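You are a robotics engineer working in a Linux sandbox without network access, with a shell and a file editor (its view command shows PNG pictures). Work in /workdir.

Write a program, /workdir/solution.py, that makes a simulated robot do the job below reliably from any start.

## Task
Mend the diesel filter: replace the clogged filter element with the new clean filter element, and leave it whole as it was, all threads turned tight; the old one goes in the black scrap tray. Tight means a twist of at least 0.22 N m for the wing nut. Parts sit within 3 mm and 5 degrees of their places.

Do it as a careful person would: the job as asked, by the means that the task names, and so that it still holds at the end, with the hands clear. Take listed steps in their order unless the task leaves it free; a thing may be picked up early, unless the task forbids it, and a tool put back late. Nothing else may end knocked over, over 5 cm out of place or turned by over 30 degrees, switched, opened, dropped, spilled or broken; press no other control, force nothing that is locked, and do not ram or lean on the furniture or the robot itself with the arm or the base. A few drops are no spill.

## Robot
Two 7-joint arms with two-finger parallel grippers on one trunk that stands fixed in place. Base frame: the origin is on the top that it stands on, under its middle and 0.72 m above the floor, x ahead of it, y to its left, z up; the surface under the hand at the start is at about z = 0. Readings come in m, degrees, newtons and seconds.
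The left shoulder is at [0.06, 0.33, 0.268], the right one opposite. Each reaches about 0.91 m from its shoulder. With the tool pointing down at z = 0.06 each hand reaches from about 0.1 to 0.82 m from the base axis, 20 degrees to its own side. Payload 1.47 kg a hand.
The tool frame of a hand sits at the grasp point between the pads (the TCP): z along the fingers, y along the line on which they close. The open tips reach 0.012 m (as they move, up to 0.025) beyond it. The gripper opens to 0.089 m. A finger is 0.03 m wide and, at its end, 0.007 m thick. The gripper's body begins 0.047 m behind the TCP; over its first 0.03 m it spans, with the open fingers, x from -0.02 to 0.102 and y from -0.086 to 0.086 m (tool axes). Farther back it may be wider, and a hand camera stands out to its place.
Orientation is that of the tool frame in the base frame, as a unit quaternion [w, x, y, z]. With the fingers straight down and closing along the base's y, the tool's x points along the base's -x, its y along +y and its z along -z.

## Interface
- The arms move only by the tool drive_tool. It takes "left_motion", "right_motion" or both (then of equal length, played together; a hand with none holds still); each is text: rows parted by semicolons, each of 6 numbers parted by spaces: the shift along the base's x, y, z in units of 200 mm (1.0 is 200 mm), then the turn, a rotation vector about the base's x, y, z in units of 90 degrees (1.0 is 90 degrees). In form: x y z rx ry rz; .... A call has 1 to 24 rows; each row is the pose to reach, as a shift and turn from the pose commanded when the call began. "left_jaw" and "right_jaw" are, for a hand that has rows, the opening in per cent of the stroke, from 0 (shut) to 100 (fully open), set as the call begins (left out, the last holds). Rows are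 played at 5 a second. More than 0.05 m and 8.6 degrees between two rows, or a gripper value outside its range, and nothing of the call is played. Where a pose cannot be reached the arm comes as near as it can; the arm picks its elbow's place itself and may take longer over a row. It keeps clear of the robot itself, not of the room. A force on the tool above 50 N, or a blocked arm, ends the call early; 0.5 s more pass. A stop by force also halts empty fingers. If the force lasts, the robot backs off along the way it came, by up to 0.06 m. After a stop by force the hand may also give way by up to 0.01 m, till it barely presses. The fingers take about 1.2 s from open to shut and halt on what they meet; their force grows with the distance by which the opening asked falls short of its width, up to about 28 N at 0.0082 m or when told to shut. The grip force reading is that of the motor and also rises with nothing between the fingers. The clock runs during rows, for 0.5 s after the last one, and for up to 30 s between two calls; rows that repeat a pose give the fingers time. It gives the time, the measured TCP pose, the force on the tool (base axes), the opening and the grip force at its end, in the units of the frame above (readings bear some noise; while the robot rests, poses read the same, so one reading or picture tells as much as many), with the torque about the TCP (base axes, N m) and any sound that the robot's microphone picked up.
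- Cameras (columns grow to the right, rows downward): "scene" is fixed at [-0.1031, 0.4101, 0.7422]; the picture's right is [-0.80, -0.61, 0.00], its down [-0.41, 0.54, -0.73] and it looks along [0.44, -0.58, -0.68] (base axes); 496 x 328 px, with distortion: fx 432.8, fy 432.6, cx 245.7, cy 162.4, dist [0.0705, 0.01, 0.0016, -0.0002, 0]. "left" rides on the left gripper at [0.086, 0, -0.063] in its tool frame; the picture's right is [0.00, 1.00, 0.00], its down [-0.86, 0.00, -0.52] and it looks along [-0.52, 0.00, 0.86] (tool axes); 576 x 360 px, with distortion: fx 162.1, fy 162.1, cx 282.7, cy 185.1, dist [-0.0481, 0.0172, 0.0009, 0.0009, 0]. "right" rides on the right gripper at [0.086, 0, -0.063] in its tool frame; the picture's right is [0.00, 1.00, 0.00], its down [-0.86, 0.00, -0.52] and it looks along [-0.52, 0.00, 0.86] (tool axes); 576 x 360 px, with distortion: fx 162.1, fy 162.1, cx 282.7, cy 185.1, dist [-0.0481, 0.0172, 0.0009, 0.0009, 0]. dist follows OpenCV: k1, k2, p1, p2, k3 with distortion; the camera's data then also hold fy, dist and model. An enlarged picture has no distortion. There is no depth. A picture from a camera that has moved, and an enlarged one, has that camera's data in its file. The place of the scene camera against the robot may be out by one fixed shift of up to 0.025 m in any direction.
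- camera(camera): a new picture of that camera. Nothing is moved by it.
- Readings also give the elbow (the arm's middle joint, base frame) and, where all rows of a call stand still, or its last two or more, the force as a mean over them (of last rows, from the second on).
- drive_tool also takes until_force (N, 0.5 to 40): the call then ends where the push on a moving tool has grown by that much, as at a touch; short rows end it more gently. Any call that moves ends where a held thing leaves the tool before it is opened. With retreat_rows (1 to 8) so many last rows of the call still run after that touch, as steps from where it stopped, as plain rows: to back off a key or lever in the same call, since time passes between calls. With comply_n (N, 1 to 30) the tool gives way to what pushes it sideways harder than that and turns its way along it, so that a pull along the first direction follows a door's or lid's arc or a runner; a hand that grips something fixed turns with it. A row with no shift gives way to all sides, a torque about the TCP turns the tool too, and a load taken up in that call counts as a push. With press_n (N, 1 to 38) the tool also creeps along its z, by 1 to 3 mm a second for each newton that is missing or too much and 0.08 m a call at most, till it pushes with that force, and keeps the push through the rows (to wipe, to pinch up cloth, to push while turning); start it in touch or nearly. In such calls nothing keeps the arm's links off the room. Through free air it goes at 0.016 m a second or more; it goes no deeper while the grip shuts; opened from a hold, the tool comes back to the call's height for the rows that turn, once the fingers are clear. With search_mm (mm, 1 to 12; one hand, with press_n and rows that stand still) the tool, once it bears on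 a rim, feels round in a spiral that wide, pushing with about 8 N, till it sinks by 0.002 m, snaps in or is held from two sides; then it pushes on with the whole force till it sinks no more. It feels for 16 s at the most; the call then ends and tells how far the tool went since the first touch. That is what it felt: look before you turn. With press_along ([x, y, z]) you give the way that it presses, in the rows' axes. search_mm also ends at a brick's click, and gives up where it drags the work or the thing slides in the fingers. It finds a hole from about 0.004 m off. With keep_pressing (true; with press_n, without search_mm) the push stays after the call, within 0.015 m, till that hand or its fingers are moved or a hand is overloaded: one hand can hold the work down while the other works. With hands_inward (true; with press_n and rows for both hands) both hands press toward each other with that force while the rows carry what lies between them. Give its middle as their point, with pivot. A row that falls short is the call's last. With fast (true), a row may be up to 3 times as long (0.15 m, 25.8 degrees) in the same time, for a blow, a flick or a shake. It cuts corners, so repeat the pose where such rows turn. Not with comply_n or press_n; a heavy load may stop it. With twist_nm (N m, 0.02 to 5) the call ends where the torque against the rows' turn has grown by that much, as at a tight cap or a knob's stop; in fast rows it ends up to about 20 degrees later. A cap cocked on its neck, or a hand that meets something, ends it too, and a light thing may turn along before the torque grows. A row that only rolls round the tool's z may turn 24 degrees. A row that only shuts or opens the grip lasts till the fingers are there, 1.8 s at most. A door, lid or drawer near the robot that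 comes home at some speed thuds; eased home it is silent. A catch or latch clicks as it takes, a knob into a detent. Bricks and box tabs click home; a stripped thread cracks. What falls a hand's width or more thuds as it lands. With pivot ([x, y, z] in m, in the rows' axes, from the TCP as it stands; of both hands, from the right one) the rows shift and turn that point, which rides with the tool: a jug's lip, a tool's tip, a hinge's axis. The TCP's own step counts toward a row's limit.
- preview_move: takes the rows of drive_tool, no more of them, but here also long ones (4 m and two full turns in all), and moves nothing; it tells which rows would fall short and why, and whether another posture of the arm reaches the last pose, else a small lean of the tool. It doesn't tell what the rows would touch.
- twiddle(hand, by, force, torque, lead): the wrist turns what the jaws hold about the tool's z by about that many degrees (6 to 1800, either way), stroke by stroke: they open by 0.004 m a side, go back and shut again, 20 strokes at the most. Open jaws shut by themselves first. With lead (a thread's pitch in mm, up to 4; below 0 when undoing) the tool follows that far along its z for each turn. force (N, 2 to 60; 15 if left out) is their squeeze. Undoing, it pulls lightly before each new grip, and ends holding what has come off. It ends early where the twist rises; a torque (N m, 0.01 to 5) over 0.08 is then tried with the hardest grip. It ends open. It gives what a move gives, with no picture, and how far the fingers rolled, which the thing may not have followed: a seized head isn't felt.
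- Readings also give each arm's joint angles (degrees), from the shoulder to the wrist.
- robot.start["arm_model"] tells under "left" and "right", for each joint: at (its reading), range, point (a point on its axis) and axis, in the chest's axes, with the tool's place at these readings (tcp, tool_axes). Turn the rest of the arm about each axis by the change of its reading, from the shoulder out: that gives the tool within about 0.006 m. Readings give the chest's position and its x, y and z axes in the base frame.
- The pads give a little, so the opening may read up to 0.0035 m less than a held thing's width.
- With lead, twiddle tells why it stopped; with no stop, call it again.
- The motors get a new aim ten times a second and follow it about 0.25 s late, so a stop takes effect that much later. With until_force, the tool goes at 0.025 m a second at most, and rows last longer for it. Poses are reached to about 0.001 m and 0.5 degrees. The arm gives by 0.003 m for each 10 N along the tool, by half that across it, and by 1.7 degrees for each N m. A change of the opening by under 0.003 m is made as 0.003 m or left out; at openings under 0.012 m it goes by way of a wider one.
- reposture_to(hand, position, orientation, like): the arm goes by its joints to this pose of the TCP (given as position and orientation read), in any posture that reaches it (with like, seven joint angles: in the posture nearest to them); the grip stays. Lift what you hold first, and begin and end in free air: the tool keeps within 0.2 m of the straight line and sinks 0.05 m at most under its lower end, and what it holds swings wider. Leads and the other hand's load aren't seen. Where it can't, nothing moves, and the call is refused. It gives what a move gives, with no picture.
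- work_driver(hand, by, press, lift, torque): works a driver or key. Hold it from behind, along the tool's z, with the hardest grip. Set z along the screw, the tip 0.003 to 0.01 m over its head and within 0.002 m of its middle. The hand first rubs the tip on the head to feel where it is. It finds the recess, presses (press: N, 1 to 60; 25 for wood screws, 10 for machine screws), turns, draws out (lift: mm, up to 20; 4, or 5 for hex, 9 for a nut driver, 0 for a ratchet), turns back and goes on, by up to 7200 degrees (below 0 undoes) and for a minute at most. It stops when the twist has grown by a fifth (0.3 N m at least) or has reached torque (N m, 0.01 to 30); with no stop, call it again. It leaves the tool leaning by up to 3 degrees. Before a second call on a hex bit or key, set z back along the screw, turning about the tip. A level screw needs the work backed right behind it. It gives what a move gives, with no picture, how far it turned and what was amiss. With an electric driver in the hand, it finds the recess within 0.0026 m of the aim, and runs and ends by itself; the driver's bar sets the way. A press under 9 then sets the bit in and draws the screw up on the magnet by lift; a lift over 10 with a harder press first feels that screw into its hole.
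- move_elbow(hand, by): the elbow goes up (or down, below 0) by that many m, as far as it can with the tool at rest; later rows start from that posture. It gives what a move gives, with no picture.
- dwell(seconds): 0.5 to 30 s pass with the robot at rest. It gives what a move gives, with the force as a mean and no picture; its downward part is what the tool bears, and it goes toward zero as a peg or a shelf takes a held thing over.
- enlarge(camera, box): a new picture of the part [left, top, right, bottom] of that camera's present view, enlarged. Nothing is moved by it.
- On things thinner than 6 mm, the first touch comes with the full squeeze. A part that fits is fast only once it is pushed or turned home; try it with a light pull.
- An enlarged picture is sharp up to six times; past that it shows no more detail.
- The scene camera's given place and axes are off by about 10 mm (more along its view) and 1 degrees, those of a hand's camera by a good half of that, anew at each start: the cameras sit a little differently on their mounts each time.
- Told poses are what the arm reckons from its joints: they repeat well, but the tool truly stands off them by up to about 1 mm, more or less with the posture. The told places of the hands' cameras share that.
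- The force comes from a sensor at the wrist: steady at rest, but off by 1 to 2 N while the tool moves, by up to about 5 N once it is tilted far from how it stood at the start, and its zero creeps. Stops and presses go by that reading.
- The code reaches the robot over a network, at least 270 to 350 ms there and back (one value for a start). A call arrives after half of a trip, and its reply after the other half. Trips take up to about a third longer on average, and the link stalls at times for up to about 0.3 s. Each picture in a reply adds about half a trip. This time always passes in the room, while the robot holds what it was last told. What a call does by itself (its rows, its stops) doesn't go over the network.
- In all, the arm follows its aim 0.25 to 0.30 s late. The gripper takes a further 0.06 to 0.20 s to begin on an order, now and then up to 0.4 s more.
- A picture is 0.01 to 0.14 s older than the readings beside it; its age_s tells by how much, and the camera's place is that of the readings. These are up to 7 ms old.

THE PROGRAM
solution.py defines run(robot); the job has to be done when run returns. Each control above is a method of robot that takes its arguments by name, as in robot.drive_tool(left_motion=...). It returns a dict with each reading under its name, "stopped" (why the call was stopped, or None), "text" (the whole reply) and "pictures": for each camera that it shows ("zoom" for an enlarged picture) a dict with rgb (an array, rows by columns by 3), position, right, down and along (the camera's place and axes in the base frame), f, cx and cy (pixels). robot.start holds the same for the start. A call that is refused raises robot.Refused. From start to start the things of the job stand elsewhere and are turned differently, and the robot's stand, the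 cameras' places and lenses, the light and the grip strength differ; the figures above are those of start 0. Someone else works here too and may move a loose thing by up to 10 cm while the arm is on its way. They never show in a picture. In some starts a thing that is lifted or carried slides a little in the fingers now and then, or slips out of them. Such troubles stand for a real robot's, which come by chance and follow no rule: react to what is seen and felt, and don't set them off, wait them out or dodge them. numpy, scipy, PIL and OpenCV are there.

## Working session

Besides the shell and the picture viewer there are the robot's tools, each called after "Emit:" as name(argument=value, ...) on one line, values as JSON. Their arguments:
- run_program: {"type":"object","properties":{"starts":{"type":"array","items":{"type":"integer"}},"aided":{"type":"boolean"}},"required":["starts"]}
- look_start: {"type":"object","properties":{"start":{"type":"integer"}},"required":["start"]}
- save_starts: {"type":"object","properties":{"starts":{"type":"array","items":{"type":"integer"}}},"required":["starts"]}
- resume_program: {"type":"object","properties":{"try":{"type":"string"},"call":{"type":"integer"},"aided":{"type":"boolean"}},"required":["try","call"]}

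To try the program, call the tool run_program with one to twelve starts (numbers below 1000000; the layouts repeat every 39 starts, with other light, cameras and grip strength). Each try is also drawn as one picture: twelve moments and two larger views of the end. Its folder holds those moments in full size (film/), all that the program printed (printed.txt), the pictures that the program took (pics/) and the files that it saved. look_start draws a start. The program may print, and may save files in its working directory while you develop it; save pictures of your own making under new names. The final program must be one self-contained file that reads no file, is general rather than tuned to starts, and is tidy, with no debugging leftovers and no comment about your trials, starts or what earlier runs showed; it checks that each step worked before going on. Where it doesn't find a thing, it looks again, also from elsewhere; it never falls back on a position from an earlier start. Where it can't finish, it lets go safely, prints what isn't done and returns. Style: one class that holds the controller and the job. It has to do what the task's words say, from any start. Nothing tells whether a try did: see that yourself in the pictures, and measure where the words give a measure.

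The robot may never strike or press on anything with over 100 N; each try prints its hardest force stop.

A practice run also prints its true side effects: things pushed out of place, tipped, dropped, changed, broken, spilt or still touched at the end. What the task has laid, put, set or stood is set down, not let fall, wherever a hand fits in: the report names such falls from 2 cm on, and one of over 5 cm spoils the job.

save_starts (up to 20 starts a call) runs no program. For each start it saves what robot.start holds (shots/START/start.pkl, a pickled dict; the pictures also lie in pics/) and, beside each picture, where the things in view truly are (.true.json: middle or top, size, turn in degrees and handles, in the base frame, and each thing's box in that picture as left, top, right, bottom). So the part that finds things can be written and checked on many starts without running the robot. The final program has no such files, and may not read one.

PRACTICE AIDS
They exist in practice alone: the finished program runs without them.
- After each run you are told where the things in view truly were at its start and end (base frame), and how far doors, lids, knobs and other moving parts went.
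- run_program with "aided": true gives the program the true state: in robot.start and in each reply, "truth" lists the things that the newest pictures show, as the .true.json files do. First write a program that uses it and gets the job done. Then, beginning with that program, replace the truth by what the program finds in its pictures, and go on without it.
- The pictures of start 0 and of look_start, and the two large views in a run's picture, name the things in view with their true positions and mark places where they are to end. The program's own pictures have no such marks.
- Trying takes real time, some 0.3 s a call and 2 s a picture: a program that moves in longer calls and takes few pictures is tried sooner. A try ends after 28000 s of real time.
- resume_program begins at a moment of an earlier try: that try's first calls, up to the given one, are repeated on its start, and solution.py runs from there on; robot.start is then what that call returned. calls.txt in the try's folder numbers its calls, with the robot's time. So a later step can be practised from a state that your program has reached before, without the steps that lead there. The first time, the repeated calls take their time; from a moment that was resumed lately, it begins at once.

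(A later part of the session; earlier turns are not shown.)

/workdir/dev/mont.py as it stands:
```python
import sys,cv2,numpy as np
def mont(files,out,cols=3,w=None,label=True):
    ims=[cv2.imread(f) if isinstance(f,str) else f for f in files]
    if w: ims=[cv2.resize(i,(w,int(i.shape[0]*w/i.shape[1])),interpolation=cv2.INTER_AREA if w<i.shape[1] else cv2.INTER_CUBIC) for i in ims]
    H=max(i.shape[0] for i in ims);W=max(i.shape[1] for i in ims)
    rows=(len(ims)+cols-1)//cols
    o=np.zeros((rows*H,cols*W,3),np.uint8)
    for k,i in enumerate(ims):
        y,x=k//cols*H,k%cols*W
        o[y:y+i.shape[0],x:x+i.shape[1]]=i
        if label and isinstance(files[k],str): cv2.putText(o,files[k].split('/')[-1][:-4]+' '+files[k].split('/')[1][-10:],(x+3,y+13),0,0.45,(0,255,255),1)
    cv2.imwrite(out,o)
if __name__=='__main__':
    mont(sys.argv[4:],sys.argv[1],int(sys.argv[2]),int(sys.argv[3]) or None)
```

```bash
cd /workdir && cat src/b_vision.py
```

```text
# ---------------------------------------------------------------- pictures

def make_view(picture, tcp, tool, gap, mount):
    view = SimpleNamespace(picture=picture, tcp=tcp, tool=tool, gap=gap, cache={})
    view.size = np.array(picture["rgb"].shape[1::-1])
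    view.image = cv2.GaussianBlur(np.sqrt(picture["rgb"].astype(np.float32) / 255), (0, 0), 0.8)
    view.told = Rotation.from_matrix([picture[key] for key in ("right", "down", "along")]).as_matrix()
    return aim(view, mount)


def aim(view, mount):
    """Correct the camera's told pose by its error on the mount: a shift and a rotation vector in its own axes."""
    view.eye = np.array(view.picture["position"]) + mount[:3] @ view.told
    view.axes = Rotation.from_rotvec(mount[3:]).as_matrix() @ view.told
    return view


def project(view, points):
    seen = (points - view.eye) @ view.axes.T
    x, y = np.moveaxis(seen[..., :2] / np.maximum(seen[..., 2:], 1e-3), -1, 0)
    picture = view.picture
    if picture.get("dist") is not None:
        k1, k2, p1, p2, k3 = picture["dist"]
        r2 = np.minimum(x * x + y * y, 6.0)
        gain = 1 + r2 * (k1 + r2 * (k2 + r2 * k3))
        x, y = x * gain + 2 * p1 * x * y + p2 * (r2 + 2 * x * x), y * gain + p1 * (r2 + 2 * y * y) + 2 * p2 * x * y
    return np.stack([picture["cx"] + picture["f"] * x, picture["cy"] + picture.get("fy", picture["f"]) * y], -1)


def on_level(view, pixel, height):
    """Where the ray through a pixel meets the level plane at that height."""
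    picture = view.picture
    lens = np.array([[picture["f"], 0, picture["cx"]], [0, picture.get("fy", picture["f"]), picture["cy"]], [0, 0, 1]])
    dist = None if picture.get("dist") is None else np.array(picture["dist"], float)
    ray = np.r_[cv2.undistortPoints(np.array([[pixel]], float), lens, dist)[0, 0], 1] @ view.axes
    return view.eye + ray * (height - view.eye[2]) / min(ray[2], -1e-3)


def sample(image, pixels):
    pixels = np.clip(pixels, -10, 5000).astype(np.float32)
    return cv2.remap(image, pixels[..., 0], pixels[..., 1], cv2.INTER_LINEAR)


def square(size):
    return np.ones((size, size), np.uint8)


def colours(view):
    """Masks of the colours in a view, judged against the green of the bench."""
    if "colours" not in view.cache:
        logs = np.log(cv2.GaussianBlur(view.picture["rgb"].astype(np.float32), (0, 0), 0.9) + 4)
        tones = np.dstack([logs[..., 0] - logs[..., 1], logs[..., 2] - logs[..., 1], logs[..., 1]])
        green = (tones[..., 0] + tones[..., 1] < -0.25) & (abs(tones[..., 0] - tones[..., 1]) < 0.4)
        bench_tone = np.median(tones[green], 0) if green.sum() > 500 else (-0.22, -0.22, 4.6)
        red, blue, light = np.moveaxis(tones - bench_tone, -1, 0)
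        bench = (red + blue < 0.26) & (abs(red - blue) < 0.3)
        grey = ~bench & (red - blue > -0.45) & (red - blue < 0.6)
        masks = dict(bench=bench, grey=grey, dark=grey & (light < -0.15), pale=grey & (light > 0), blue=blue - red > 0.55,
                     red=(red > 0.85) & (red + blue > 0.3), yellow=(red - blue > 0.65) & (red + blue <= 0.3))
        view.cache["colours"] = {name: mask.astype(np.uint8) for name, mask in masks.items()}
    return view.cache["colours"]


def colour_share(view, thing, pose):
    """The share of a thing's outline that is filled with its own colours."""
    inside = np.zeros(view.size[::-1], np.uint8)
    hull = cv2.convexHull(np.clip(project(view, points_of(thing, pose)), -2000, 2000).astype(np.int32))
    cv2.fillConvexPoly(inside, hull, 1)
    return sum((colours(view)[colour] & inside).sum() for colour in thing.colours) / max(cv2.contourArea(hull), 1)


def patches(view, thing):
    """Where the middle of a thing may be: at patches of its colours, of about its size, with bench round them."""
    masks, found = colours(view), []
    full = max(2 * thing.radius, thing.height) * 2 * thing.radius
    for colour in thing.colours:
        mask = cv2.morphologyEx(masks[colour], cv2.MORPH_CLOSE, square(3))
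        count, labels, stats, centres = cv2.connectedComponentsWithStats(mask)
        for label in np.flatnonzero(stats[1:count, cv2.CC_STAT_AREA] >= 10) + 1:
            point = on_level(view, centres[label], 0.005 if colour == "blue" else 0.55 * thing.height)
            area = stats[label, cv2.CC_STAT_AREA] * ((point - view.eye) @ view.axes[2] / view.picture["f"]) ** 2
            if 0.04 * full < area < 2.5 * full and -0.1 < point[0] < 0.85 and -0.85 < point[1] < 0.55:
                patch = (labels == label).astype(np.uint8)
                ring = cv2.dilate(patch, square(15)) > cv2.dilate(patch, square(7))
                merit = masks["bench"][ring].mean() * min(area / (0.25 * full), 1)
                if merit > 0.03:
                    found.append((merit, point))
    return sorted(found, key=lambda patch: -patch[0])


def bare_bench(view, points):
    return sample(cv2.morphologyEx(colours(view)["bench"], cv2.MORPH_OPEN, square(7)), project(view, points)) > 0


def find_walls(bare):
    """The two walls of the corner, as the square pair of lines that the bench runs along: rows of nx, ny, offset."""
    _, labels, stats, _ = cv2.connectedComponentsWithStats(cv2.morphologyEx(bare.astype(np.uint8), cv2.MORPH_OPEN, square(3)))
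    cells = MAP[(labels > 0) & (stats[labels, cv2.CC_STAT_AREA] > 400)][:, :2]
    if len(cells) == 0:
        raise RuntimeError("the bench is not to be seen")

    def corner(angle):
        normals = direction(np.array([angle, angle - 90]))[:, :2]
        depth = cells @ normals.T
        return np.sum(depth > depth.max(0) - 0.025), np.c_[normals, np.sort(depth, 0)[-20] + 0.005]

    return max((corner(angle) for angle in range(-20, 66)), key=lambda found: found[0])[1]


# ---------------------------------------------------------------- fitting shapes to pictures

def outline(view, body, place, axes):
    """The edges of a body that the view sees: points and directions, in the body's frame."""
    eye = (view.eye - place) @ axes
    points, tangents, n1, n2 = body.edges.transpose(1, 0, 2)
    front1, front2 = (np.sum((eye - points) * normal, 1) > 0 for normal in (n1, n2))
    keep = (front1 != front2) | (front1 & (np.sum(n1 * n2, 1) < 0.8))
    points, tangents = [points[keep]], [tangents[keep]]

    r, z, nr, nz = body.walls.T
    cosine = (nr * r - nz * (eye[2] - z)) / (nr * np.hypot(*eye[:2]) + 1e-12)
    keep = abs(cosine) < 1
    for side in (-1, 1):
        out = direction(heading(eye) + side * np.degrees(np.arccos(cosine[keep])))
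        points.append(out * r[keep, None] + UP * z[keep, None])
        tangents.append(UP * nr[keep, None] - out * nz[keep, None])
    points, tangents = np.concatenate(points), np.concatenate(tangents)

    rays = points[:, None] + unit(eye - points)[:, None] * np.geomspace(0.001, 0.14, 40)[:, None]
    rows = np.clip(rays[..., 2] / SECTION_CELL + 0.5, 0, body.section.shape[0] - 1).astype(int)
    columns = np.minimum(np.hypot(rays[..., 0], rays[..., 1]) / SECTION_CELL + 0.5, body.section.shape[1] - 1).astype(int)
    hidden = (body.section[rows, columns] > 0) & (rays[..., 2] > 0)
    for planes in body.planes:
        hidden |= (rays @ planes[:, :3].T + planes[:, 3]).max(-1) < -0.0002
    x, y, z = np.moveaxis((rays @ axes.T + place - view.tcp) @ view.tool, -1, 0)
    hidden |= (abs(x) < 0.017) & (z < FINGER_TIPS) & (z > -0.06) & (abs(abs(y) - view.gap / 2 - 0.006) < 0.0068)
    pixels = project(view, points @ axes.T + place)
    keep = ~hidden.any(1) & ((pixels > 4) & (pixels < view.size - 5)).all(1)
    return points[keep], tangents[keep]


def seen_edges(view, body, place, axes):
    """The visible edge points of a body, with their pixels and the normals to them in the picture."""
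    points, tangents = outline(view, body, place, axes)
    world = points @ axes.T + place
    pixels = project(view, world)
    along = unit(project(view, world + 1e-4 * tangents @ axes.T) - pixels)
    return points, pixels, along[:, ::-1] * (-1, 1)


def edge_field(view, blur):
    """For each pixel, the direction of the colour edge there, as a double-angle vector of length up to 1."""
    if blur not in view.cache:
        gx, gy = (cv2.Sobel(view.image, -1, *order, scale=1 / 8) for order in ((1, 0), (0, 1)))
        xx, yy, xy = (gx * gx).sum(2), (gy * gy).sum(2), (gx * gy).sum(2)
        view.cache[blur] = cv2.GaussianBlur(np.dstack([xx - yy, 2 * xy]) / (xx + yy + 0.02 ** 2)[..., None], (0, 0), blur)
    return view.cache[blur]


def agreement(view, body, place, axes, shifts=((0, 0, 0),), blur=0.7):
    """How well the picture's edges bear the body out (up to 1), for each shift of its place."""
    points, _, normals = seen_edges(view, body, place, axes)
    if len(points) < 40:
        return np.zeros(len(shifts))
    thin = slice(None, None, 1 + len(points) // 250)
    nx, ny = normals[thin].T
    field = sample(edge_field(view, blur), project(view, points[thin] @ axes.T + place + np.array(shifts)[:, None]))
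    return np.mean(field[..., 0] * (nx * nx - ny * ny) + field[..., 1] * 2 * nx * ny, 1)


def match_edges(view, body, place, axes, reach):
    """For each edge point of the body, the picture's edge within so many pixels, with a weight."""
    points, pixels, normals = seen_edges(view, body, place, axes)
    if len(points) == 0:
        return points, pixels, normals, np.zeros(0)
    steps = np.arange(-reach - 1, reach + 1.01, 0.5)
    lines = pixels[:, None] + steps[:, None] * normals[:, None]
    shades = sum(sample(view.image, lines + k * normals[:, None, ::-1] * (-1, 1)) for k in (-1, 0, 1)) / 3
    slope = np.linalg.norm(shades[:, 2:] - shades[:, :-2], axis=2)
    before, here, after = slope[:, :-2], slope[:, 1:-1], slope[:, 2:]
    merit = np.minimum(here, 0.06) * (here >= before) * (here > after) * np.exp(-(steps[2:-2] / reach) ** 2)
    best = np.arange(len(points)), merit.argmax(1)
    bend = np.maximum(2 * here[best] - before[best] - after[best], 1e-6)
    offset = steps[2:-2][best[1]] + np.clip(0.25 * (after[best] - before[best]) / bend, -0.25, 0.25)
    weight = np.clip((here[best] - 0.008) / 0.03, 0, 1) * (merit[best] > 0)
    return points, pixels + offset[:, None] * normals, normals, weight


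def misfit(view, matches, place, axes):
    points, pixels, normals, weight = matches
    return np.sum((project(view, points @ axes.T + place) - pixels) * normals, 1) * weight


def refine(view, body, place, axes, slack, reaches=(4, 3, 2)):
    """Fit a pose to the edges. Slack is how far it may give: along x, y, z in m, and about them in degrees."""
    slack = np.array(slack, float)
    free = np.flatnonzero(slack)

    def moved(x):
        change = np.zeros(6)
        change[free] = x * slack[free]
        return place + change[:3], Rotation.from_rotvec(change[3:], degrees=True).as_matrix() @ axes

    x = np.zeros(len(free))
    for reach in reaches:
        matches = match_edges(view, body, *moved(x), reach)
        x = least_squares(lambda x: np.r_[misfit(view, matches, *moved(x)), x], x, loss="cauchy", f_scale=reach / 3, max_nfev=12).x
    place, axes = moved(x)
    return SimpleNamespace(place=place, axes=axes, score=agreement(view, body, place, axes)[0])


def locate(view, body, poses, reach, slack, lifts=(0,)):
    """Search round each pose, sideways within reach and at the given lifts, then refine the best finds."""
    pixel = np.linalg.norm(poses[0][0] - view.eye) / view.picture["f"]
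    step = max(2 * pixel, reach / 16)
    line = np.arange(-round(reach / step), round(reach / step) + 1) * step
    shifts = np.array([(x, y, z) for x in line for y in line for z in lifts])
    blur = round(max(1.5, 0.6 * step / pixel))
    finds = []
    for place, axes in poses:
        scores = agreement(view, body, place, axes, shifts, blur)
        finds.append((scores.max(), place + shifts[scores.argmax()], axes))
    finds.sort(key=lambda find: -find[0])
    fits = [refine(view, body, place, axes, slack, (2 * blur + 2, 4, 3, 2)) for _, place, axes in finds[:3]]
    return max(fits, key=lambda fit: fit.score)


def calibrate(views, body, place, axes):
    """The camera's error on its mount, and the pose of a standing body, from several views of that body."""
    fits = [locate(view, body, [(place, axes)], 0.02, (0.02, 0.02, 0.01, 1, 1, 6), (-0.008, 0, 0.008)) for view in views]
    poses = [(fit.place, fit.axes) for fit in fits]
    scale = np.array([0.005] * 3 + [0.01] * 3 + [0.02, 0.02, 10])

    def unpack(x):
        for view in views:
            aim(view, x[:6] * scale[:6])
        return place + np.r_[x[6:8] * scale[6:8], 0], turn(UP, x[8] * scale[8]) @ axes

    def residuals(x, matches):
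        pose = unpack(x)
        return np.concatenate([misfit(view, match, *pose) for view, match in zip(views, matches)] + [x])

    x = np.zeros(9)
    for reach in (3, 4, 3, 2):
        matches = [match_edges(view, body, *pose, reach) for view, pose in zip(views, poses)]
        x = least_squares(residuals, x, args=(matches,), loss="cauchy", f_scale=reach / 3, max_nfev=25).x
        poses = [unpack(x)] * len(views)
    score = min(agreement(view, body, *poses[0])[0] for view in views)
    return x[:6] * scale[:6], SimpleNamespace(place=poses[0][0], axes=poses[0][1], score=score)
```

```bash
cd /workdir && sed -n 1,360p src/c_job.py
```

```text
# ---------------------------------------------------------------- the robot at its job

class Mechanic:
    """Works with one arm at a time, the other folded away. A step that fails raises RuntimeError and is tried again."""

    def __init__(self, robot):
        self.robot = robot
        self.readings = dict(robot.start)
        self.hand = "right"
        self.lenses = {}                # a whole view of each hand's camera, to aim enlargements with
        self.mounts = {}                # each camera's error on its mount, once it is measured
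        self.walls = np.zeros((0, 3))
        self.bare = np.zeros(MAP.shape[:2], bool)
        self.tall = []                  # posts that stand for whatever else is on the bench
        self.snags = {hand: [] for hand in SIDES}       # stances beyond which an arm has not got
        self.found = {}                 # the poses of the things that are not in the hand
        self.stack = ["old", "cup", "lid", "nut"]
        self.load = None                # what the hand holds: its name, and its pose in the tool's frame

    # ------------------------------------------------------------ readings

    def call(self, control, **arguments):
        try:
            reply = getattr(self.robot, control)(**arguments)
        except self.robot.Refused as refusal:
            raise RuntimeError(f"{control} was refused: {refusal}") from refusal
        self.readings.update(reply)
        return reply

    def reading(self, name):
        return np.array(self.readings[f"{self.hand}_{name}"])

    @property
    def tcp(self):
        return self.reading("position")

    @property
    def tool(self):
        return Rotation.from_quat(np.roll(self.reading("orientation"), -1)).as_matrix()

    @property
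    def gap(self):
        return float(self.reading("finger_gap"))

    @property
    def stance(self):
        """The present stance; its yaw runs on beyond half a turn as the wrist's joint does."""
        tool = self.tool
        yaw = yaw_at(self.hand, self.tcp, SIDES[self.hand] * self.reading("joint angles")[6])
        yaw += wrap(heading(tool[:, 1]) - 90 - yaw)
        return np.r_[self.tcp, yaw, np.degrees(np.arctan2(tool[2, 0], -tool[2, 2]))]

    @property
    def held(self):
        """The pose of the load in the base frame."""
        return make_pose(self.tcp + self.tool @ self.load.place, self.tool @ self.load.axes)

    def twist(self):
        """The torque with which the nut holds back against tightening, as a mean of several readings."""
        return np.mean([self.call("dwell", seconds=0.5)[f"{self.hand}_torque"][2] for _ in range(5)])

    # ------------------------------------------------------------ moving

    def drive(self, rows, gap=None, **options):
        """Play rows of shifts and turns; True if the touch or twist that was asked for has ended them."""
        options[f"{self.hand}_motion"] = "; ".join(" ".join(f"{x:.5f}" for x in row / ROW_UNITS) for row in rows)
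        if gap is not None:
            options[f"{self.hand}_jaw"] = 100 * min(float(gap) / STROKE, 1)
        reply = self.call("drive_tool", **options)
        stopped = reply["stopped"] or ""
        if self.load and ("left the tool" in stopped or self.gap < 0.002):
            label, self.load = THINGS[self.load.name].label, None
            raise RuntimeError(f"the {label} has slipped from the fingers")
        if any("out of reach" in key for key in reply) or (stopped and "asked" not in stopped):
            self.snags[self.hand].append(self.stance)
            raise RuntimeError(stopped or "the arm could not follow its way")
        return bool(stopped)

    def set_jaws(self, gap):
        self.drive(np.zeros((2, 6)), gap)

    def follow(self, stances, step=0.035, gap=None, **options):
        """Move through one or more stances; True if a touch has ended the move."""
        stances = spaced(np.vstack([self.stance, stances]), step)
        for part in np.array_split(stances, 1 + (len(stances) - 1) // 22):
            turns = Rotation.from_matrix(tool_axes(part) @ self.tool.T).as_rotvec(degrees=True)
            rows = np.c_[part[:, :3] - self.tcp, turns]
            if self.drive([*rows, rows[-1]], gap, **options):
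                return True
        return False

    def feel(self, stance, force=3):
        """Move slowly toward a stance; True if something is touched on the way."""
        return self.follow(stance, 0.003, until_force=force)

    def settle(self, stance, tolerance=0.0005):
        for _ in range(4):
            if np.linalg.norm(self.tcp - stance[:3]) > tolerance:
                self.follow(stance)

    def spin(self, angle, step, rise=0, gap=None, **options):
        """Turn the tool about the upright by rows of that step; True if a twist has ended the turn."""
        count = int(abs(angle) / step) + 1
        rows = np.linspace(np.zeros(6), (0, 0, rise, 0, 0, angle), count + 1)[1:]
        return self.drive(rows, gap, **options)

    def cruising_height(self):
        hang = np.linalg.norm(points_of(THINGS[self.load.name], self.load), axis=1).max() if self.load else 0
        return CRUISE + max(hang, FINGER_TIPS)

    def rise(self, height=0):
        top = self.stance
        top[2] = max(top[2], height, self.cruising_height())
        self.follow(within_reach(self.hand, np.linspace(self.stance, top, 8)), 0.02)

    def travel(self, goal, gap=None):
        """Go to a stance over the tops of things, by the route that has most room."""
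        start = self.stance
        goal = np.r_[goal[:3], yaw_at(self.hand, goal[:3], roll_at(self.hand, goal)), goal[4]]
        height = max(start[2], goal[2], self.cruising_height())
        routes = [route(self.hand, start, goal, height + lift, swing) for lift in (0, 0.06, 0.12) for swing in (1, 0, 2)]

        def crowding(legs):
            room = self.clearance(self.hand, np.vstack(legs)[4:-4], max(self.gap, gap or 0), reach=False)
            return np.sum(np.maximum(ROOMY - 0.01 - room, 0) ** 2).round(5)

        legs = [leg for leg in min(routes, key=crowding) if np.any(np.ptp(leg, axis=0) > (0.002, 0.002, 0.002, 1, 1))]
        for leg in legs:
            self.follow(leg[1:], gap=gap if leg is legs[-1] else None)
        if gap is not None and abs(self.gap - min(gap, STROKE)) > 0.004:
            self.set_jaws(gap)

    def swing_through(self, stops):
        for stop in stops:
            stance = polar_stance(self.hand, *stop)
            orientation = np.roll(Rotation.from_matrix(tool_axes(stance)).as_quat(), 1)
            self.call("reposture_to", hand=self.hand, position=stance[:3].tolist(), orientation=orientation.tolist(),
                      like=upright_joints(self.hand, stance).tolist())
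            if np.linalg.norm(self.tcp - stance[:3]) > 0.02:
                raise RuntimeError(f"the {self.hand} arm has not reached its posture")

    def use(self, hand):
        """Fold the working arm away and bring out the other, unless it is the one that is wanted."""
        if hand != self.hand:
            self.travel(polar_stance(self.hand, *FOLDING[0]))
            self.swing_through(FOLDING[1:])
            self.hand = hand
            self.swing_through(FOLDING[-2::-1])

    # ------------------------------------------------------------ room to move

    def clearance(self, hand, stances, gap, ignore=(), reach=True):
        """For each stance, the least gap from the arm and its load to anything that it must not touch."""
        load = []
        if self.load:
            thing = THINGS[self.load.name]
            load = [(*middle_of(thing, self.load), max(thing.radius, thing.height / 2) + 0.005)]
        arm, grip = arm_balls(hand, stances), hand_balls(stances, gap, load)
        balls = np.concatenate([arm[:, 5:], grip], 1)
        other = "left" if hand == "right" else "right"
        rest = polar_stance(other, *FOLDING[-1])[None]
        posts = self.tall + [post for name, pose in self.found.items() if name not in [*ignore, *self.stack]
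                             for post in posts_of(THINGS[name], pose)]
        gaps = [gaps_to_posts(balls, np.reshape(posts, (-1, 4))),
                gaps_to_balls(balls, POLE) - 0.01,
                gaps_to_balls(balls, np.vstack([arm_balls(other, rest)[0], hand_balls(rest, STROKE)[0]])) - 0.04,
                gaps_to_balls(np.concatenate([arm[:, -2:], grip], 1), arm[:, :5]) + 0.01,
                (self.walls[:, 2] - balls[..., :2] @ self.walls[:, :2].T - balls[..., 3:]).min((1, 2)),
                (balls[:, :15, 2] - balls[:, :15, 3]).min(1) + 0.01]
        for snag in self.snags[hand]:
            gaps.append(np.linalg.norm(np.c_[stances[:, :2] - snag[:2], 0.001 * wrap(stances[:, 3] - snag[3])], axis=1) - 0.03)
        if reach:
            span = np.linalg.norm(arm_plane(hand, stances)[2], axis=1)
            gaps += [span - SHORTEST_REACH, LONGEST_REACH - span]
        return np.min(gaps, 0)

    def easiest(self, hand, stances, gap, ignore=(), costs=None):
        """The stance with most room, there and on the way down to it, and its merit. Costs decide between equals."""
        rolls = abs(roll_at(hand, stances))
        room = np.min([self.clearance(hand, shifted(stances, lift * UP), gap, ignore, lift < 0.1) for lift in (0, 0.04, 0.15)], 0)
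        merits = np.minimum(room, ROOMY) - (rolls > LARGEST_ROLL) - (rolls * 5e-5 if costs is None else costs)
        best = stances[merits.argmax()]
        return np.r_[best[:3], yaw_at(hand, best[:3], roll_at(hand, best)), best[4]], merits.max()

    def stroke_middle(self, hand):
        """The roll round which the hand has most room to wind the nut, and that room."""
        place = self.found["filter"].place + (THINGS["nut"].seat + THINGS["nut"].grip) * UP
        rolls = np.arange(-LARGEST_ROLL, LARGEST_ROLL + 1, 15)
        room = self.clearance(hand, stances_at(place, yaw_at(hand, place, rolls)), NUT_GAP, ["filter"])
        rooms = {middle: min(room[abs(rolls - middle) <= 120].min(), ROOMY) for middle in (0, 15, -15, 30, -30)}
        return max(rooms.items(), key=lambda item: item[1])

    def stud_stances(self, name):
        place = self.found["filter"].place + (THINGS[name].seat + THINGS[name].grip) * UP
        return stances_at(place, range(0, 360, 10))

    def tray_stances(self, tcp_height):
        tray = self.found["tray"]
        offsets = np.array([(x, y, 0) for x in (0, -0.02, 0.02) for y in (0, -0.02, 0.02)])
        return stances_at(tray.place + offsets @ tray.axes.T + tcp_height * UP, range(0, 360, 15))

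    def choose_hand(self, name, to_stud):
        """Take the hand that has most room for moving a part; the working one as long as it has enough."""
        thing = THINGS[name]
        gap = thing.width + 0.02

        def merit(hand):
            merits = []
            if name in self.stack or to_stud:
                merits.append(self.easiest(hand, self.stud_stances(name), gap, ["filter"])[1])
                merits.append(self.stroke_middle(hand)[1] if name == "nut" else ROOMY)
            if name not in self.stack:
                merits.append(self.easiest(hand, grasps(thing, self.found[name])[0], gap, [name])[1])
            if name == "old":
                merits.append(self.easiest(hand, self.tray_stances(thing.grip), gap, ["tray"])[1])
            return min(merits) + 0.015 * (hand == self.hand)

        self.use(max(SIDES, key=merit))
        if self.hand not in self.mounts:
            self.calibrate_camera()

    def free_spots(self):
        """Points on the bare bench with room round them, the best first."""
        normals = self.walls[:, :2].T
        near_side = np.min([shoulder[:2] @ normals for shoulder in SHOULDERS.values()], 0)
        reach = np.linalg.norm((MAP - SHOULDERS[self.hand])[..., :2], axis=-1)
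        usable = (MAP[..., :2] @ normals > near_side + 0.07).all(-1) & (MAP[..., 0] > 0.13) & (abs(reach - 0.4) < 0.17)
        points = MAP[usable]
        room = 0.01 * cv2.distanceTransform(self.bare.astype(np.uint8), cv2.DIST_L2, 5)[usable] + 0.02
        for name, pose in self.found.items():
            x, y, radius, _ = posts_of(THINGS[name], pose)[0]
            room = np.minimum(room, np.hypot(points[:, 0] - x, points[:, 1] - y) - radius)
        merits = np.minimum(room, 0.1) - 0.1 * np.linalg.norm(points - self.found["filter"].place, axis=1)
        spots = []
        for index in np.argsort(-merits):
            if room[index] > 0.06 and all(np.linalg.norm(points[index] - spot) > 0.035 for spot in spots):
                spots.append(points[index])
                if len(spots) == 12:
                    break
        if not spots:
            raise RuntimeError("there is no free spot on the bench")
        return np.array(spots)

    # ------------------------------------------------------------ looking

    def look(self, point=None, size=0):
        """A view from the working hand: the whole of it, or enlarged to a field of that size round a point."""
        if point is None:
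            picture = self.call("camera", camera=self.hand)["pictures"][self.hand]
        else:
            lens = self.lenses[self.hand]
            point = lens.tcp + lens.tool @ ((point - self.tcp) @ self.tool)
            share = np.clip(size * lens.picture["f"] / max((point - lens.eye) @ lens.axes[2], 0.02) / lens.size[1], 0.17, 1)
            corner = np.clip(project(lens, point) - share * lens.size / 2, 0, (1 - share) * lens.size)
            box = np.r_[corner, corner + share * lens.size].round().astype(int).tolist()
            picture = self.call("enlarge", camera=self.hand, box=box)["pictures"]["zoom"]
        return make_view(picture, self.tcp, self.tool, self.gap, self.mounts.get(self.hand, np.zeros(6)))

    def fit(self, view, name, poses, reach):
        """The pose in which the view shows a thing at rest, near one of the given poses; None if it does not."""
        thing = THINGS[name]
        body = filter_body(self.stack) if name == "filter" else thing.body
        standing = name in ("filter", "tray")
        fit = locate(view, body, poses, reach, (0.02, 0.02, 0 if standing else 0.005, 0, 0, 6))
        lowest = points_of(thing, fit)[:, 2].min()
        if not standing and abs(lowest) < 0.002:
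            fit = refine(view, body, fit.place - lowest * UP, fit.axes, (0.005, 0.005, 0, 0, 0, 3))
        return fit if self.convincing(view, name, fit) else None

    def convincing(self, view, name, fit):
        return fit.score > 0.35 and (name == "filter" or colour_share(view, THINGS[name], fit) > 0.3)

    def recognise(self, view, name):
        """Look closely at whatever may be the thing in a whole view, and note the best fit."""
        thing = THINGS[name]
        fits = []
        for _, point in patches(view, thing)[:4]:
            close = self.look(point, 2 * max(thing.radius, thing.height / 2) + 0.08)
            fits += [self.fit(close, name, resting_poses(thing, point, [tilt]), 0.05 if thing.radius > 0.025 else 0.025)
                     for tilt in thing.tilts]
            if any(fit and fit.score > 0.55 for fit in fits):
                break
        if any(fits):
            self.found[name] = max(filter(None, fits), key=lambda fit: fit.score)

    def search(self, *names, least_views=0):
        """Look over the bench from one place after another until the things are found."""
        for count, place in enumerate(LOOKOUTS):
            missing = [name for name in names if name not in self.found]
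            if not missing and count >= least_views:
                return
            stance = within_reach(self.hand, stances_at(place, [180]))
            if self.clearance(self.hand, stance, self.gap, reach=False)[0] > 0.02:
                self.travel(stance[0])
                view = self.look()
                self.bare |= bare_bench(view, MAP)
                for name in missing:
                    self.recognise(view, name)
        for name in names:
            if name not in self.found:
                raise RuntimeError(f"the {THINGS[name].label} is not to be seen")

    def survey(self):
        """Find the things of the job, and take whatever else hides the bench for an obstacle."""
        self.search("filter", "new", "tray", least_views=3)
        hidden = ~self.bare & (MAP[..., :2] @ self.walls[:, :2].T < self.walls[:, 2] - 0.03).all(-1) & (MAP[..., 0] > 0.2)
        for name, pose in self.found.items():
            hidden &= np.linalg.norm(MAP - pose.place, axis=-1) > THINGS[name].radius + 0.03
        hidden = cv2.morphologyEx(hidden.astype(np.uint8), cv2.MORPH_OPEN, square(7))
        inner = cv2.erode(hidden, square(3))[::2, ::2] > 0
        self.tall = [(x, y, 0.02, TALL) for x, y, _ in MAP[::2, ::2][inner] if np.hypot(x, y) < 0.7]

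    def see_again(self, name):
        """Measure a thing that is in view afresh, and return the view. Fails where it is no longer there."""
        thing, pose = THINGS[name], self.found.pop(name)
        if name == "filter":
            view = self.look(pose.place + 0.11 * UP, 0.11)
        else:
            view = self.look(middle_of(thing, pose), 2 * max(thing.radius, thing.height / 2) + 0.035)
        poses = [(pose.place, turn(UP, angle) @ pose.axes) for angle in ((0, -8, 8) if thing.blocks else (0,))]
        fit = self.fit(view, name, poses, 0.02)
        if not fit:
            raise RuntimeError(f"the {thing.label} is not where it was")
        self.found[name] = fit
        return view

    def see_on_stud(self, name):
        """Measure the filter afresh, and the pose in which a part sits on its stud; None if it is not there."""
        view = self.see_again("filter")
        thing, stud = THINGS[name], self.found["filter"]
        poses = [(stud.place + thing.seat * UP, turn(UP, yaw) @ stud.axes) for yaw in range(0, 180 if thing.blocks else 1, 10)]
        fit = locate(view, thing.body, poses, 0, (0, 0, 0.005, 0, 0, 6), np.arange(0, 0.012, 0.001))
        return fit if self.convincing(view, name, fit) else None

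    def calibrate_camera(self):
        """Measure how the working hand's camera sits on its mount, from several views of the filter."""
        stud, views = self.found["filter"], []
        middle = self.stroke_middle(self.hand)[0]
        for back, aside, height, roll in CALIBRATION:
            stance = stances_at(stud.place + height * UP, [yaw_at(self.hand, stud.place, middle + roll)])[0]
            stance = within_reach(self.hand, shifted(stance, -tool_axes(stance) @ (back, aside, 0))[None])
            if self.clearance(self.hand, stance, NUT_GAP, ["filter"], reach=False)[0] > 0.005:
                self.travel(stance[0], NUT_GAP)
                views.append(self.look(stud.place + 0.1 * UP, 0.15))
        if len(views) < 3:
            raise RuntimeError("there is no room to look at the filter")
        del self.found["filter"]
        mount, fit = calibrate(views, filter_body(self.stack), stud.place, stud.axes)
        if fit.score < 0.35:
            raise RuntimeError("the views of the filter do not agree")
        self.mounts[self.hand], self.found["filter"] = mount, fit

    def see_load(self, may_have_slid=True):
        """Measure how the upright load sits in the fingers."""
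        thing, pose = THINGS[self.load.name], self.held
        view = self.look(middle_of(thing, pose), max(2 * thing.radius, thing.height) + 0.015)
        if may_have_slid:
            fit = locate(view, thing.body, [(pose.place, pose.axes)], 0, (0, 0, 0.005, 0, 0, 0), np.arange(-0.014, 0.005, 0.001))
            if abs(fit.place[2] - pose.place[2]) > 0.0012:
                pose = fit
```

```bash
cd /workdir && sed -n 361,720p src/c_job.py
```

```text
        fit = locate(view, thing.body, [(pose.place, pose.axes)], 0.003, (0.003, 0.003, 0, 0, 0, 10))
        if self.convincing(view, self.load.name, fit):
            self.load.place, self.load.axes = (fit.place - self.tcp) @ self.tool, self.tool.T @ fit.axes

    # ------------------------------------------------------------ handling parts

    def carrying(self, points, yaws, tilt=0):
        """The stances that bring the load's axis over each point, with its lowest part at the point's height."""
        stances = stances_at(points, yaws, tilt)
        axes = tool_axes(stances)
        lowest = (points_of(THINGS[self.load.name], self.load) @ axes[0, 2]).min()
        stances[:, :3] -= np.c_[(axes @ self.load.place)[:, :2], np.full(len(stances), lowest)]
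        return stances

    def hover(self, stance):
        """Bring the laden hand over a stance, a little back from it so that the camera sees what lies below."""
        back = -STAND_OFF * tool_axes(stance)[:, 0] * (1, 1, 0)
        options = np.array([shifted(stance, share * back + (self.cruising_height() - stance[2]) * UP) for share in (1, 0)])
        self.travel(options[int(self.clearance(self.hand, options, self.gap, ["filter"], reach=False)[0] < 0.01)])

    def shut_on(self, width):
        self.set_jaws(0)
        if abs(self.gap - width) > 0.005:
            raise RuntimeError("the fingers have missed their hold")

    def take_over(self, name, pose):
        """Note that the fingers hold a part that lay in that pose."""
        self.load = SimpleNamespace(name=name, place=(pose.place - self.tcp) @ self.tool, axes=self.tool.T @ pose.axes)
        self.found.pop(name, None)
        if name in self.stack:
            self.stack.remove(name)
        if is_upright(pose):
            self.see_load(may_have_slid=False)

    def let_go(self):
        """Open the fingers and return the pose in which the load is left."""
        pose, self.load = self.held, None
        self.set_jaws(self.gap + 0.02)
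        return pose

    def grip_at(self, stance, width):
        self.follow(drawn_back(stance, 0.035))
        if self.feel(stance):
            raise RuntimeError("the open fingers have met something")
        self.settle(stance)
        self.shut_on(width)

    def over_stud(self, name):
        """Bring the open hand over the stud, ready for a part, and return the part's pose there or None."""
        gap = NUT_GAP if name == "nut" else THINGS[name].width + 0.02
        stance, _ = self.easiest(self.hand, self.stud_stances(name), gap, ["filter"])
        stance[2] = self.cruising_height()
        self.travel(stance, gap)
        return self.see_on_stud(name)

    def lift_from_stud(self, name):
        thing, pose = THINGS[name], self.over_stud(name)
        if not pose:
            raise RuntimeError(f"the {thing.label} is not on the stud")
        if pose.place[2] < thing.seat + 0.002:
            pose.place[2] = thing.seat
        self.grip_at(np.r_[pose.place + thing.grip * UP, self.stance[3], 0], thing.width)
        self.take_over(name, pose)
        if self.feel(shifted(self.stance, 0.015 * UP), 15):
            self.let_go()
            self.stack.append(name)
            raise RuntimeError(f"the {thing.label} does not come off")
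        self.rise()

    def pick_up(self, name):
        """Take a part from the bench."""
        thing = THINGS[name]
        for again in (False, True):
            stances, width = grasps(thing, self.found[name])
            costs = abs(wrap(stances[:, 3] - self.stance[3])) * 1e-3 if again else None
            stance, merit = self.easiest(self.hand, stances, width + 0.025, [name], costs)
            if merit < -0.03:
                raise RuntimeError(f"there is no room to take the {thing.label}")
            if not again:
                self.travel(drawn_back(stance, 0.045), width + 0.025)
                self.see_again(name)
        self.grip_at(stance, width)
        self.take_over(name, self.found[name])
        self.follow(shifted(self.stance, 0.02 * UP), 0.01)

    def set_down(self, stance):
        """Lower the load until it touches down near that stance, let go, draw back and see that it stands there."""
        name = self.load.name
        stance[3] = self.stance[3] + wrap(stance[3] - self.stance[3])
        self.travel(shifted(stance, 0.05 * UP))
        self.follow(shifted(stance, 0.02 * UP), 0.015)
        if not self.feel(shifted(stance, -0.008 * UP), 2.5) or self.tcp[2] > stance[2] + 0.016:
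            self.rise()
            raise RuntimeError(f"the {THINGS[name].label} does not touch down where it should")
        slid = (self.tcp[2] - stance[2]) * UP
        pose = self.let_go()
        self.found[name] = make_pose(pose.place - slid, pose.axes)
        if is_upright(pose):
            self.found[name] = make_pose(pose.place - slid, turn(UP, heading(pose.axes[:, 0])))
        self.follow(drawn_back(self.stance, 0.045), 0.02)
        self.see_again(name)

    def set_aside(self):
        """Stand the load on a free spot of the bench, as near upright as the wrist can tilt it."""
        axis = self.load.axes[:, 2]
        tilt = min(np.degrees(np.arctan2(axis[0], -axis[2])) % 360, LARGEST_TILT) if -axis[2] < 0.96 else 0
        spots, yaws = self.free_spots(), np.arange(0, 360, 20)
        stances = self.carrying(spots, yaws, tilt)
        costs = abs(roll_at(self.hand, stances)) * (5e-4 if tilt else 5e-5) + np.repeat(np.arange(len(spots)), len(yaws)) * 5e-4
        stance, _ = self.easiest(self.hand, stances, self.gap + 0.025, costs=costs)
        self.set_down(stance)

    def set_in_tray(self):
        for again in (False, True):
            tray = self.found["tray"]
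            stances = self.tray_stances(0.004)
            stances = self.carrying(stances[::24, :3], stances[:24, 3])
            costs = 0.2 * np.linalg.norm(stances[:, :2] - tray.place[:2], axis=1) + abs(roll_at(self.hand, stances)) * 5e-5
            stance, _ = self.easiest(self.hand, stances, self.gap + 0.02, ["tray"], costs)
            if not again:
                self.hover(stance)
                self.see_again("tray")
        self.set_down(stance)

    def lies_in_tray(self, name):
        tray = self.found["tray"]
        return np.all(abs((middle_of(THINGS[name], self.found[name]) - tray.place) @ tray.axes) < (0.06, 0.06, 0.05))

    def slip_on_stud(self):
        """Lower the load over the stud until it rests on its seat, or the nut on the start of the thread."""
        name = self.load.name
        thing, stud = THINGS[name], self.found["filter"]
        seat = THREAD_START if name == "nut" else thing.seat
        if name == "nut":
            yaw = yaw_at(self.hand, stud.place, self.stroke_middle(self.hand)[0] - 90)
        else:
            stances = self.stud_stances(name)
            as_before = self.stance[3] + heading(stud.axes[:, 0]) - heading(self.held.axes[:, 0])
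            stances[:, 3] += as_before
            yaw = self.easiest(self.hand, stances, self.gap + 0.02, ["filter"], abs(wrap(stances[:, 3] - as_before)) * 5e-5)[0][3]
        self.hover(self.carrying(stud.place, [yaw])[0])
        yaw = self.stance[3] + wrap(yaw - self.stance[3])
        self.see_again("filter")
        self.see_load()
        stud, height = self.found["filter"].place, STUD_TOP + 0.004
        self.follow(self.carrying(stud + CRUISE * UP, [yaw]))
        for offset in FUMBLING:
            self.settle(self.carrying(stud + offset + height * UP, [yaw])[0], 0.0003)
            self.feel(self.carrying(stud + offset + (STUD_TOP - 0.006) * UP, [yaw])[0], 7) or \
                self.feel(self.carrying(stud + offset + (seat - 0.004) * UP, [yaw])[0], 4)
            self.see_load()
            if self.held.place[2] < seat + 0.002:
                self.stack.append(name)
                self.follow(self.stance)
                return self.let_go()
            height = self.held.place[2] + 0.003
            self.follow(shifted(self.stance, 0.003 * UP))
        self.rise()
        self.set_aside()
        raise RuntimeError(f"the {thing.label} does not go onto the stud")

    # ------------------------------------------------------------ the wing nut

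    def grip_nut(self, roll):
        """Bring the fingers round to the wings, as near to that roll as they allow, and shut them on the hub."""
        nut = THINGS["nut"]
        if self.tcp[2] > STUD_TOP + 0.035 or np.linalg.norm((self.tcp - self.found["filter"].place)[:2]) > 0.005:
            pose = self.over_stud("nut")
        else:
            self.set_jaws(NUT_GAP)
            self.spin(-180 * np.round((roll - roll_at(self.hand, self.stance)) / 180), 22)
            pose = self.see_on_stud("nut")
        if not pose:
            raise RuntimeError("the wing nut is not on the stud")
        yaw = yaw_at(self.hand, pose.place, roll)
        stance = np.r_[pose.place + nut.grip * UP, yaw + wrap(2 * (heading(pose.axes[:, 0]) - yaw)) / 2, 0]
        self.follow(np.r_[stance[:2], self.tcp[2], stance[3:]])
        if self.tcp[2] > stance[2] + 0.005 and self.feel(stance):
            raise RuntimeError("the open fingers have met something")
        self.settle(stance)
        self.shut_on(nut.width)
        return pose

    def wind(self, angle, step, **options):
        """Turn the nut and follow its thread; above 0 undoes it."""
        return self.spin(angle, step, PITCH * angle / 360, **options)

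    def unscrew_nut(self):
        middle = self.stroke_middle(self.hand)[0]
        for _ in range(30):
            pose = self.grip_nut(middle + 30)
            in_hand = (pose.place - self.tcp) @ self.tool, self.tool.T @ pose.axes
            self.wind(roll_at(self.hand, self.stance) - middle + 90, 20)
            start = self.stance
            if pose.place[2] > THREAD_START - 0.003 and not self.feel(shifted(start, 0.008 * UP), 4):
                self.take_over("nut", make_pose(self.tcp + self.tool @ in_hand[0], self.tool @ in_hand[1]))
                self.rise()
                return
        raise RuntimeError("the wing nut does not come off")

    def tighten_nut(self):
        self.search("filter")
        middle = self.stroke_middle(self.hand)[0]
        for _ in range(30):
            self.grip_nut(middle - 30)
            if not self.wind(max(roll_at(self.hand, self.stance) - middle - 90, -180), 7.6, twist_nm=0.15):
                continue
            while roll_at(self.hand, self.stance) < middle + 120 and (twist := self.twist()) > 0.05:
                if twist > TIGHT:
                    self.set_jaws(NUT_GAP)
                    pose = self.over_stud("nut")
                    if not pose or pose.place[2] > THINGS["nut"].seat + 0.002:
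                        raise RuntimeError("the wing nut is fast, but not down on the lid")
                    return
                self.wind(-3, 2)
        raise RuntimeError("the wing nut does not come tight")

    # ------------------------------------------------------------ the job

    def track_down(self, name):
        """Find whatever has been lost from sight; a dropped part may have fallen back onto the stud."""
        self.search("filter", *(["tray"] if name == "old" else []))
        if name not in self.found and name not in self.stack and not self.load:
            self.stack.append(name)
            try:
                on_stud = self.over_stud(name)
            except RuntimeError:
                on_stud = None
            if not on_stud:
                self.stack.remove(name)
                self.search("filter", name)

    def take_off(self, name):
        """Bring a part from the stud to the bench, or the clogged element to the scrap tray."""
        self.track_down(name)
        if not self.load:
            if name in self.found and (name != "old" or self.lies_in_tray(name)):
                return
            self.choose_hand(name, to_stud=False)
            if name not in self.stack:
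                self.pick_up(name)
            elif name == "nut":
                self.unscrew_nut()
            else:
                self.lift_from_stud(name)
        if name == "old":
            self.set_in_tray()
            if not self.lies_in_tray(name):
                raise RuntimeError("the clogged element is not in the tray")
        else:
            self.set_aside()

    def put_on(self, name):
        """Bring a part from the bench to its seat, standing it up first if it has fallen over."""
        thing = THINGS[name]
        self.track_down(name)
        for _ in range(4):
            if name in self.stack:
                pose = self.over_stud(name)
                if pose and pose.place[2] < (THREAD_START if name == "nut" else thing.seat) + 0.0025:
                    return
                self.lift_from_stud(name)
            elif not self.load:
                self.choose_hand(name, to_stud=is_upright(self.found[name]))
                self.pick_up(name)
            if -self.load.axes[2, 2] > 0.96:
                self.slip_on_stud()
            else:
                self.set_aside()
        raise RuntimeError(f"the {thing.label} does not come to its seat")

    def get_ready(self):
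        """Find the walls in the first pictures, fold the left arm away and bring the right one to its posture."""
        for self.hand in SIDES:
            self.lenses[self.hand] = make_view(self.robot.start["pictures"][self.hand], self.tcp, self.tool, self.gap, np.zeros(6))
            self.bare |= bare_bench(self.lenses[self.hand], MAP)
        self.walls = find_walls(self.bare)
        for self.hand, stops in (("left", FOLDING), ("right", FOLDING[:1])):
            self.rise(FOLDING[0][2])
            self.swing_through(stops)

    def back_off(self):
        """Get clear of the work, with the load if there is one."""
        if not self.load:
            self.set_jaws(min(self.gap + 0.02, STROKE) if self.gap > 0.002 else 0.04)
        self.rise()

    def attempt(self, step, *arguments):
        for tries_left in reversed(range(TRIES)):
            try:
                if tries_left < TRIES - 1:
                    self.back_off()
                return step(*arguments)
            except RuntimeError as trouble:
                if not tries_left:
                    raise
                print(f"Trying again: {trouble}.")

    def leave(self):
        """Lay down whatever is still held and take the hand away."""
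        try:
            self.back_off()
            if self.load:
                self.attempt(lambda: self.load and self.set_aside())
            self.rise(0.33)
        except RuntimeError as trouble:
            print(f"The hand could not be taken clear: {trouble}.")

    def mend_filter(self):
        steps = [("get ready", self.get_ready), ("survey the bench", self.survey)]
        steps += [(f"take off the {THINGS[name].label}", self.take_off, name) for name in ("nut", "lid", "cup", "old")]
        steps += [(f"put on the {THINGS[name].label}", self.put_on, name) for name in ("new", "cup", "lid", "nut")]
        steps += [("tighten the wing nut", self.tighten_nut)]
        try:
            while steps:
                self.attempt(*steps[0][1:])
                steps.pop(0)
            print("The filter has its clean element and is tight; the clogged element is in the scrap tray.")
        except RuntimeError as trouble:
            print(f"Giving up: {trouble}. Not done: {', '.join(step[0] for step in steps)}.")
        self.leave()


def run(robot):
    Mechanic(robot).mend_filter()
```

```bash
cd /workdir && cat dev/wrap.py dev/build.py dev/sum.sh dev/ov.py; ls runs dev; nproc
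```

```text
# ======== dev wrapper
import builtins, pickle, traceback, time
np.set_printoptions(precision=1, suppress=True, linewidth=250)
_log=open('log.txt','w')
def print(*a): builtins.print(*a,file=_log,flush=True)
NM={'filter':'filter bowl','tray':'black scrap tray','nut':'wing nut','lid':'filter lid','cup':'brass clamp cup','new':'clean filter element','old':'clogged filter element'}
OPT={}
#OPT#
def mm(v): return str(np.round(np.array(v,float)*1000,1).tolist()).replace(', ',' ')
class Dev(Mechanic):
    def __init__(s,robot):
        super().__init__(robot); s.truth={}; s.db=[]; s.depth=0; s.n=0; s.tag=''; s.take(robot.start); s.dropped=set()
    def take(s,r):
        for t in r.get('truth') or []: s.truth[t['name']]=t
    def say(s,*a): print('%4.0f #%d'%(s.readings['clock'],s.n),' '*s.depth+' '.join(str(x) for x in a))
    def call(s,control,**k):
        try: r=super().call(control,**k)
        except RuntimeError as e: s.say('REFUSED',control,e); raise
        s.n+=1; s.take(r)
        for key,v in r.items():
            if key in('text','pictures','truth','clock','stopped','arm_model','taken') or key.startswith(('chest','stopped')) or 'times;' in key or 'allow a turn' in key: continue
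            if key.split('_',1)[-1] in('position','orientation','contact_force','torque','finger_gap','grip_force','joint angles','elbow','mean force'): continue
            s.say('KEY',key,v)
        if r.get('stopped') and 'asked' not in r['stopped']: s.say('STOP',r['stopped'][:150])
        if control=='drive_tool' and abs(s.reading('joint angles')[2])>50 and s.readings['clock']>40: s.say('POSTURE',s.reading('joint angles'))
        return r
    def state(s): return 'p=%s yaw=%.0f roll=%.0f tilt=%.0f F=%s Tz=%.2f gap=%.1f j3=%.0f'%(mm(s.tcp),s.stance[3],roll_at(s.hand,s.stance),s.stance[4],s.reading('contact_force'),s.reading('torque')[2],s.gap*1000,s.reading('joint angles')[2])
    def err(s,name,pose):
        t=s.truth.get(NM[name])
        if not t or 'centre' not in t: return ''
        return 'err=%s tilt=%s'%(mm(middle_of(THINGS[name],pose)-t['centre']),t['tilt'])
    def look(s,point=None,size=0):
        v=super().look(point,size); v.idx=len(s.db)
        if OPT.get('db',1):
            d={k:x for k,x in v.picture.items() if k!='rgb'}; d.update(tag=s.tag,img=cv2.imencode('.jpg' if OPT.get('jpg') else '.png',v.picture['rgb'])[1],pose=(v.tcp,v.tool),gap=v.gap,truth=dict(s.truth),t=s.readings['clock'],mount=s.mounts.get(s.hand,np.zeros(6)),stack=list(s.stack),fits=[],hand=s.hand); s.db.append(d)
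        return v
    def convincing(s,view,name,fit):
        ok=super().convincing(view,name,fit)
        if s.db: s.db[view.idx]['fits'].append((name,fit.place.copy(),fit.axes.copy(),fit.score,ok))
        s.say('  fit[%d]'%view.idx,name,'ok' if ok else 'NO','s=%.2f c=%.2f'%(fit.score,colour_share(view,THINGS[name],fit)),mm(fit.place),'y%.0f t%.0f'%(heading(fit.axes[:,0]),np.degrees(np.arccos(np.clip(fit.axes[2,2],-1,1)))),s.err(name,fit))
        return ok
    def easiest(s,hand,*a,**k):
        r=super().easiest(hand,*a,**k)
        s.say('  easiest',hand,mm(r[0][:3]),'roll %.0f merit %.0f'%(roll_at(hand,r[0]),r[1]*1000)); return r
    def feel(s,stance,force=3):
        r=super().feel(stance,force); s.say('  feel',force,'to z %.1f'%(stance[2]*1000),'TOUCH' if r else 'free',s.state()); return r
    def twist(s):
        r=super().twist(); s.say('  twist %.2f'%r,s.state()); return r
    def wind(s,angle,step,**k):
        r=super().wind(angle,step,**k); s.say('  wind %.0f'%angle,r,s.state()); return r
    def shut_on(s,w):
        try: super().shut_on(w)
        finally: s.say('  shut',s.state())
    def see_load(s,**k):
        super().see_load(**k); s.say('  load',mm(s.load.place))
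    def calibrate_camera(s):
        super().calibrate_camera(); s.say('  mount',mm(s.mounts[s.hand]),'score %.2f'%s.found['filter'].score,s.err('filter',s.found['filter']))
#HOOKS#
def _trace(name):
    f=getattr(Dev,name)
    def g(s,*a,**k):
        s.say(name,*[x for x in a if isinstance(x,str)]); s.depth+=1; old,s.tag=s.tag,name
        try: return f(s,*a,**k)
        except RuntimeError as e:
            if not getattr(e,'told',0): s.say('FAIL',name,e,s.state()); e.told=1
            raise
        finally: s.depth-=1; s.tag=old
    setattr(Dev,name,g)
for _n in 'get_ready survey use recognise calibrate_camera take_off put_on tighten_nut unscrew_nut lift_from_stud pick_up set_down set_aside set_in_tray slip_on_stud back_off leave'.split(): _trace(_n)
def run(robot):
    t0=time.time(); d=Dev(robot)
    try: (getattr(d,OPT['main']) if 'main' in OPT else d.mend_filter)()
    except Exception: print(traceback.format_exc())
    print('END real %.0f cpu %.0f'%(time.time()-t0,time.process_time()))
    pickle.dump(d.db,open('db.pkl','wb')); pickle.dump({k:getattr(d,k) for k in('walls','bare','tall','found','mounts')},open('state.pkl','wb'))
import sys
# usage: build.py final | dev [opt-python] [hooks-file]
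parts=[open('/workdir/src/%s.py'%n).read().rstrip('\n')+'\n' for n in('a_head','b_vision','c_job')]
src='\n\n'.join(parts)
open('/workdir/dev/sol.py','w').write(src)
if sys.argv[1]=='dev':
    w=open('/workdir/dev/wrap.py').read()
    if len(sys.argv)>2: w=w.replace('#OPT#','OPT.update(%s)'%sys.argv[2])
    if len(sys.argv)>3: w=w.replace('#HOOKS#',open(sys.argv[3]).read())
    src+=w
compile(src,'solution.py','exec')
open('/workdir/solution.py','w').write(src)
# summary of a batch: sum.sh 016
for d in /workdir/runs/$1_*; do echo "== $(basename $d)"; grep -E "FAIL|STOP|KEY|REFUSED|POSTURE| NO |Giving|Trying|Traceback|Error|END|The filter|could not|twist" $d/log.txt | grep -vE "recognise|${2:-zzzz}" | cut -c1-${3:-200}; done
import sys,pickle,cv2,numpy as np
sys.path.insert(0,'/workdir/dev')
from sol import *
from mont import mont
def load(d):
    db=pickle.load(open(d+'/db.pkl','rb'))
    for e in db: e['rgb']=cv2.imdecode(e['img'],1)
    return db
def view_of(e): return make_view(e,e['pose'][0],e['pose'][1],e['gap'],e['mount'])
def overlay(e,k=2,label=''):
    v=view_of(e); im=cv2.resize(e['rgb'][...,::-1],None,fx=k,fy=k,interpolation=cv2.INTER_CUBIC)
    for i,(name,place,axes,score,ok) in enumerate(e['fits']):
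        body=filter_body(e['stack']) if name=='filter' else THINGS[name].body
        _,px,_=seen_edges(v,body,place,axes)
        for p in px: cv2.circle(im,tuple(np.rint((p+0.5)*k-0.5).astype(int).tolist()),1,[(0,255,255),(255,255,0),(255,0,255)][i%3] if ok else (0,0,255),-1)
    cv2.putText(im,label+' '+e['tag']+' t=%.0f '%e['t']+' '.join('%s %.2f'%(f[0],f[3]) for f in e['fits']),(5,20),0,0.7,(255,255,255),2)
    return im
if __name__=='__main__':
    ims=[]
    for a in sys.argv[1:]:
        d,idx=a.split(':'); db=load('/workdir/runs/'+d)
        ims+=[overlay(db[int(i)],label=i) for i in idx.split(',')]
    mont(ims,'/workdir/dev/m.png',2 if len(ims)<=4 else 3,900 if len(ims)<=4 else 640)
dev:
aided.py
build.py
bundle.out
bundle.py
db.py
e1.py
ed.py
last.sh
layouts.py
lib.py
m.png
mont.py
o
ortho.py
ov.py
s.png
scenes0.png
scenes12.png
scenes24.png
scenes36.png
shapes.py
sol.py
sum.sh
t1.py
t2.py
t3.py
t4.py
t5.py
t6.py
v.py
wrap.py

runs:
003_start6
004_start0
005_start0
006_start0
007_start0
008_start0
009_start0
010_start2
011_start2
012_start14
012_start2
013_start1
013_start13
013_start14
013_start3
013_start30
013_start32
013_start4
013_start5
013_start7
013_start9
014_start14
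015_start0
015_start9
016_start0
016_start14
016_start2
016_start23
016_start30
016_start9
2
```

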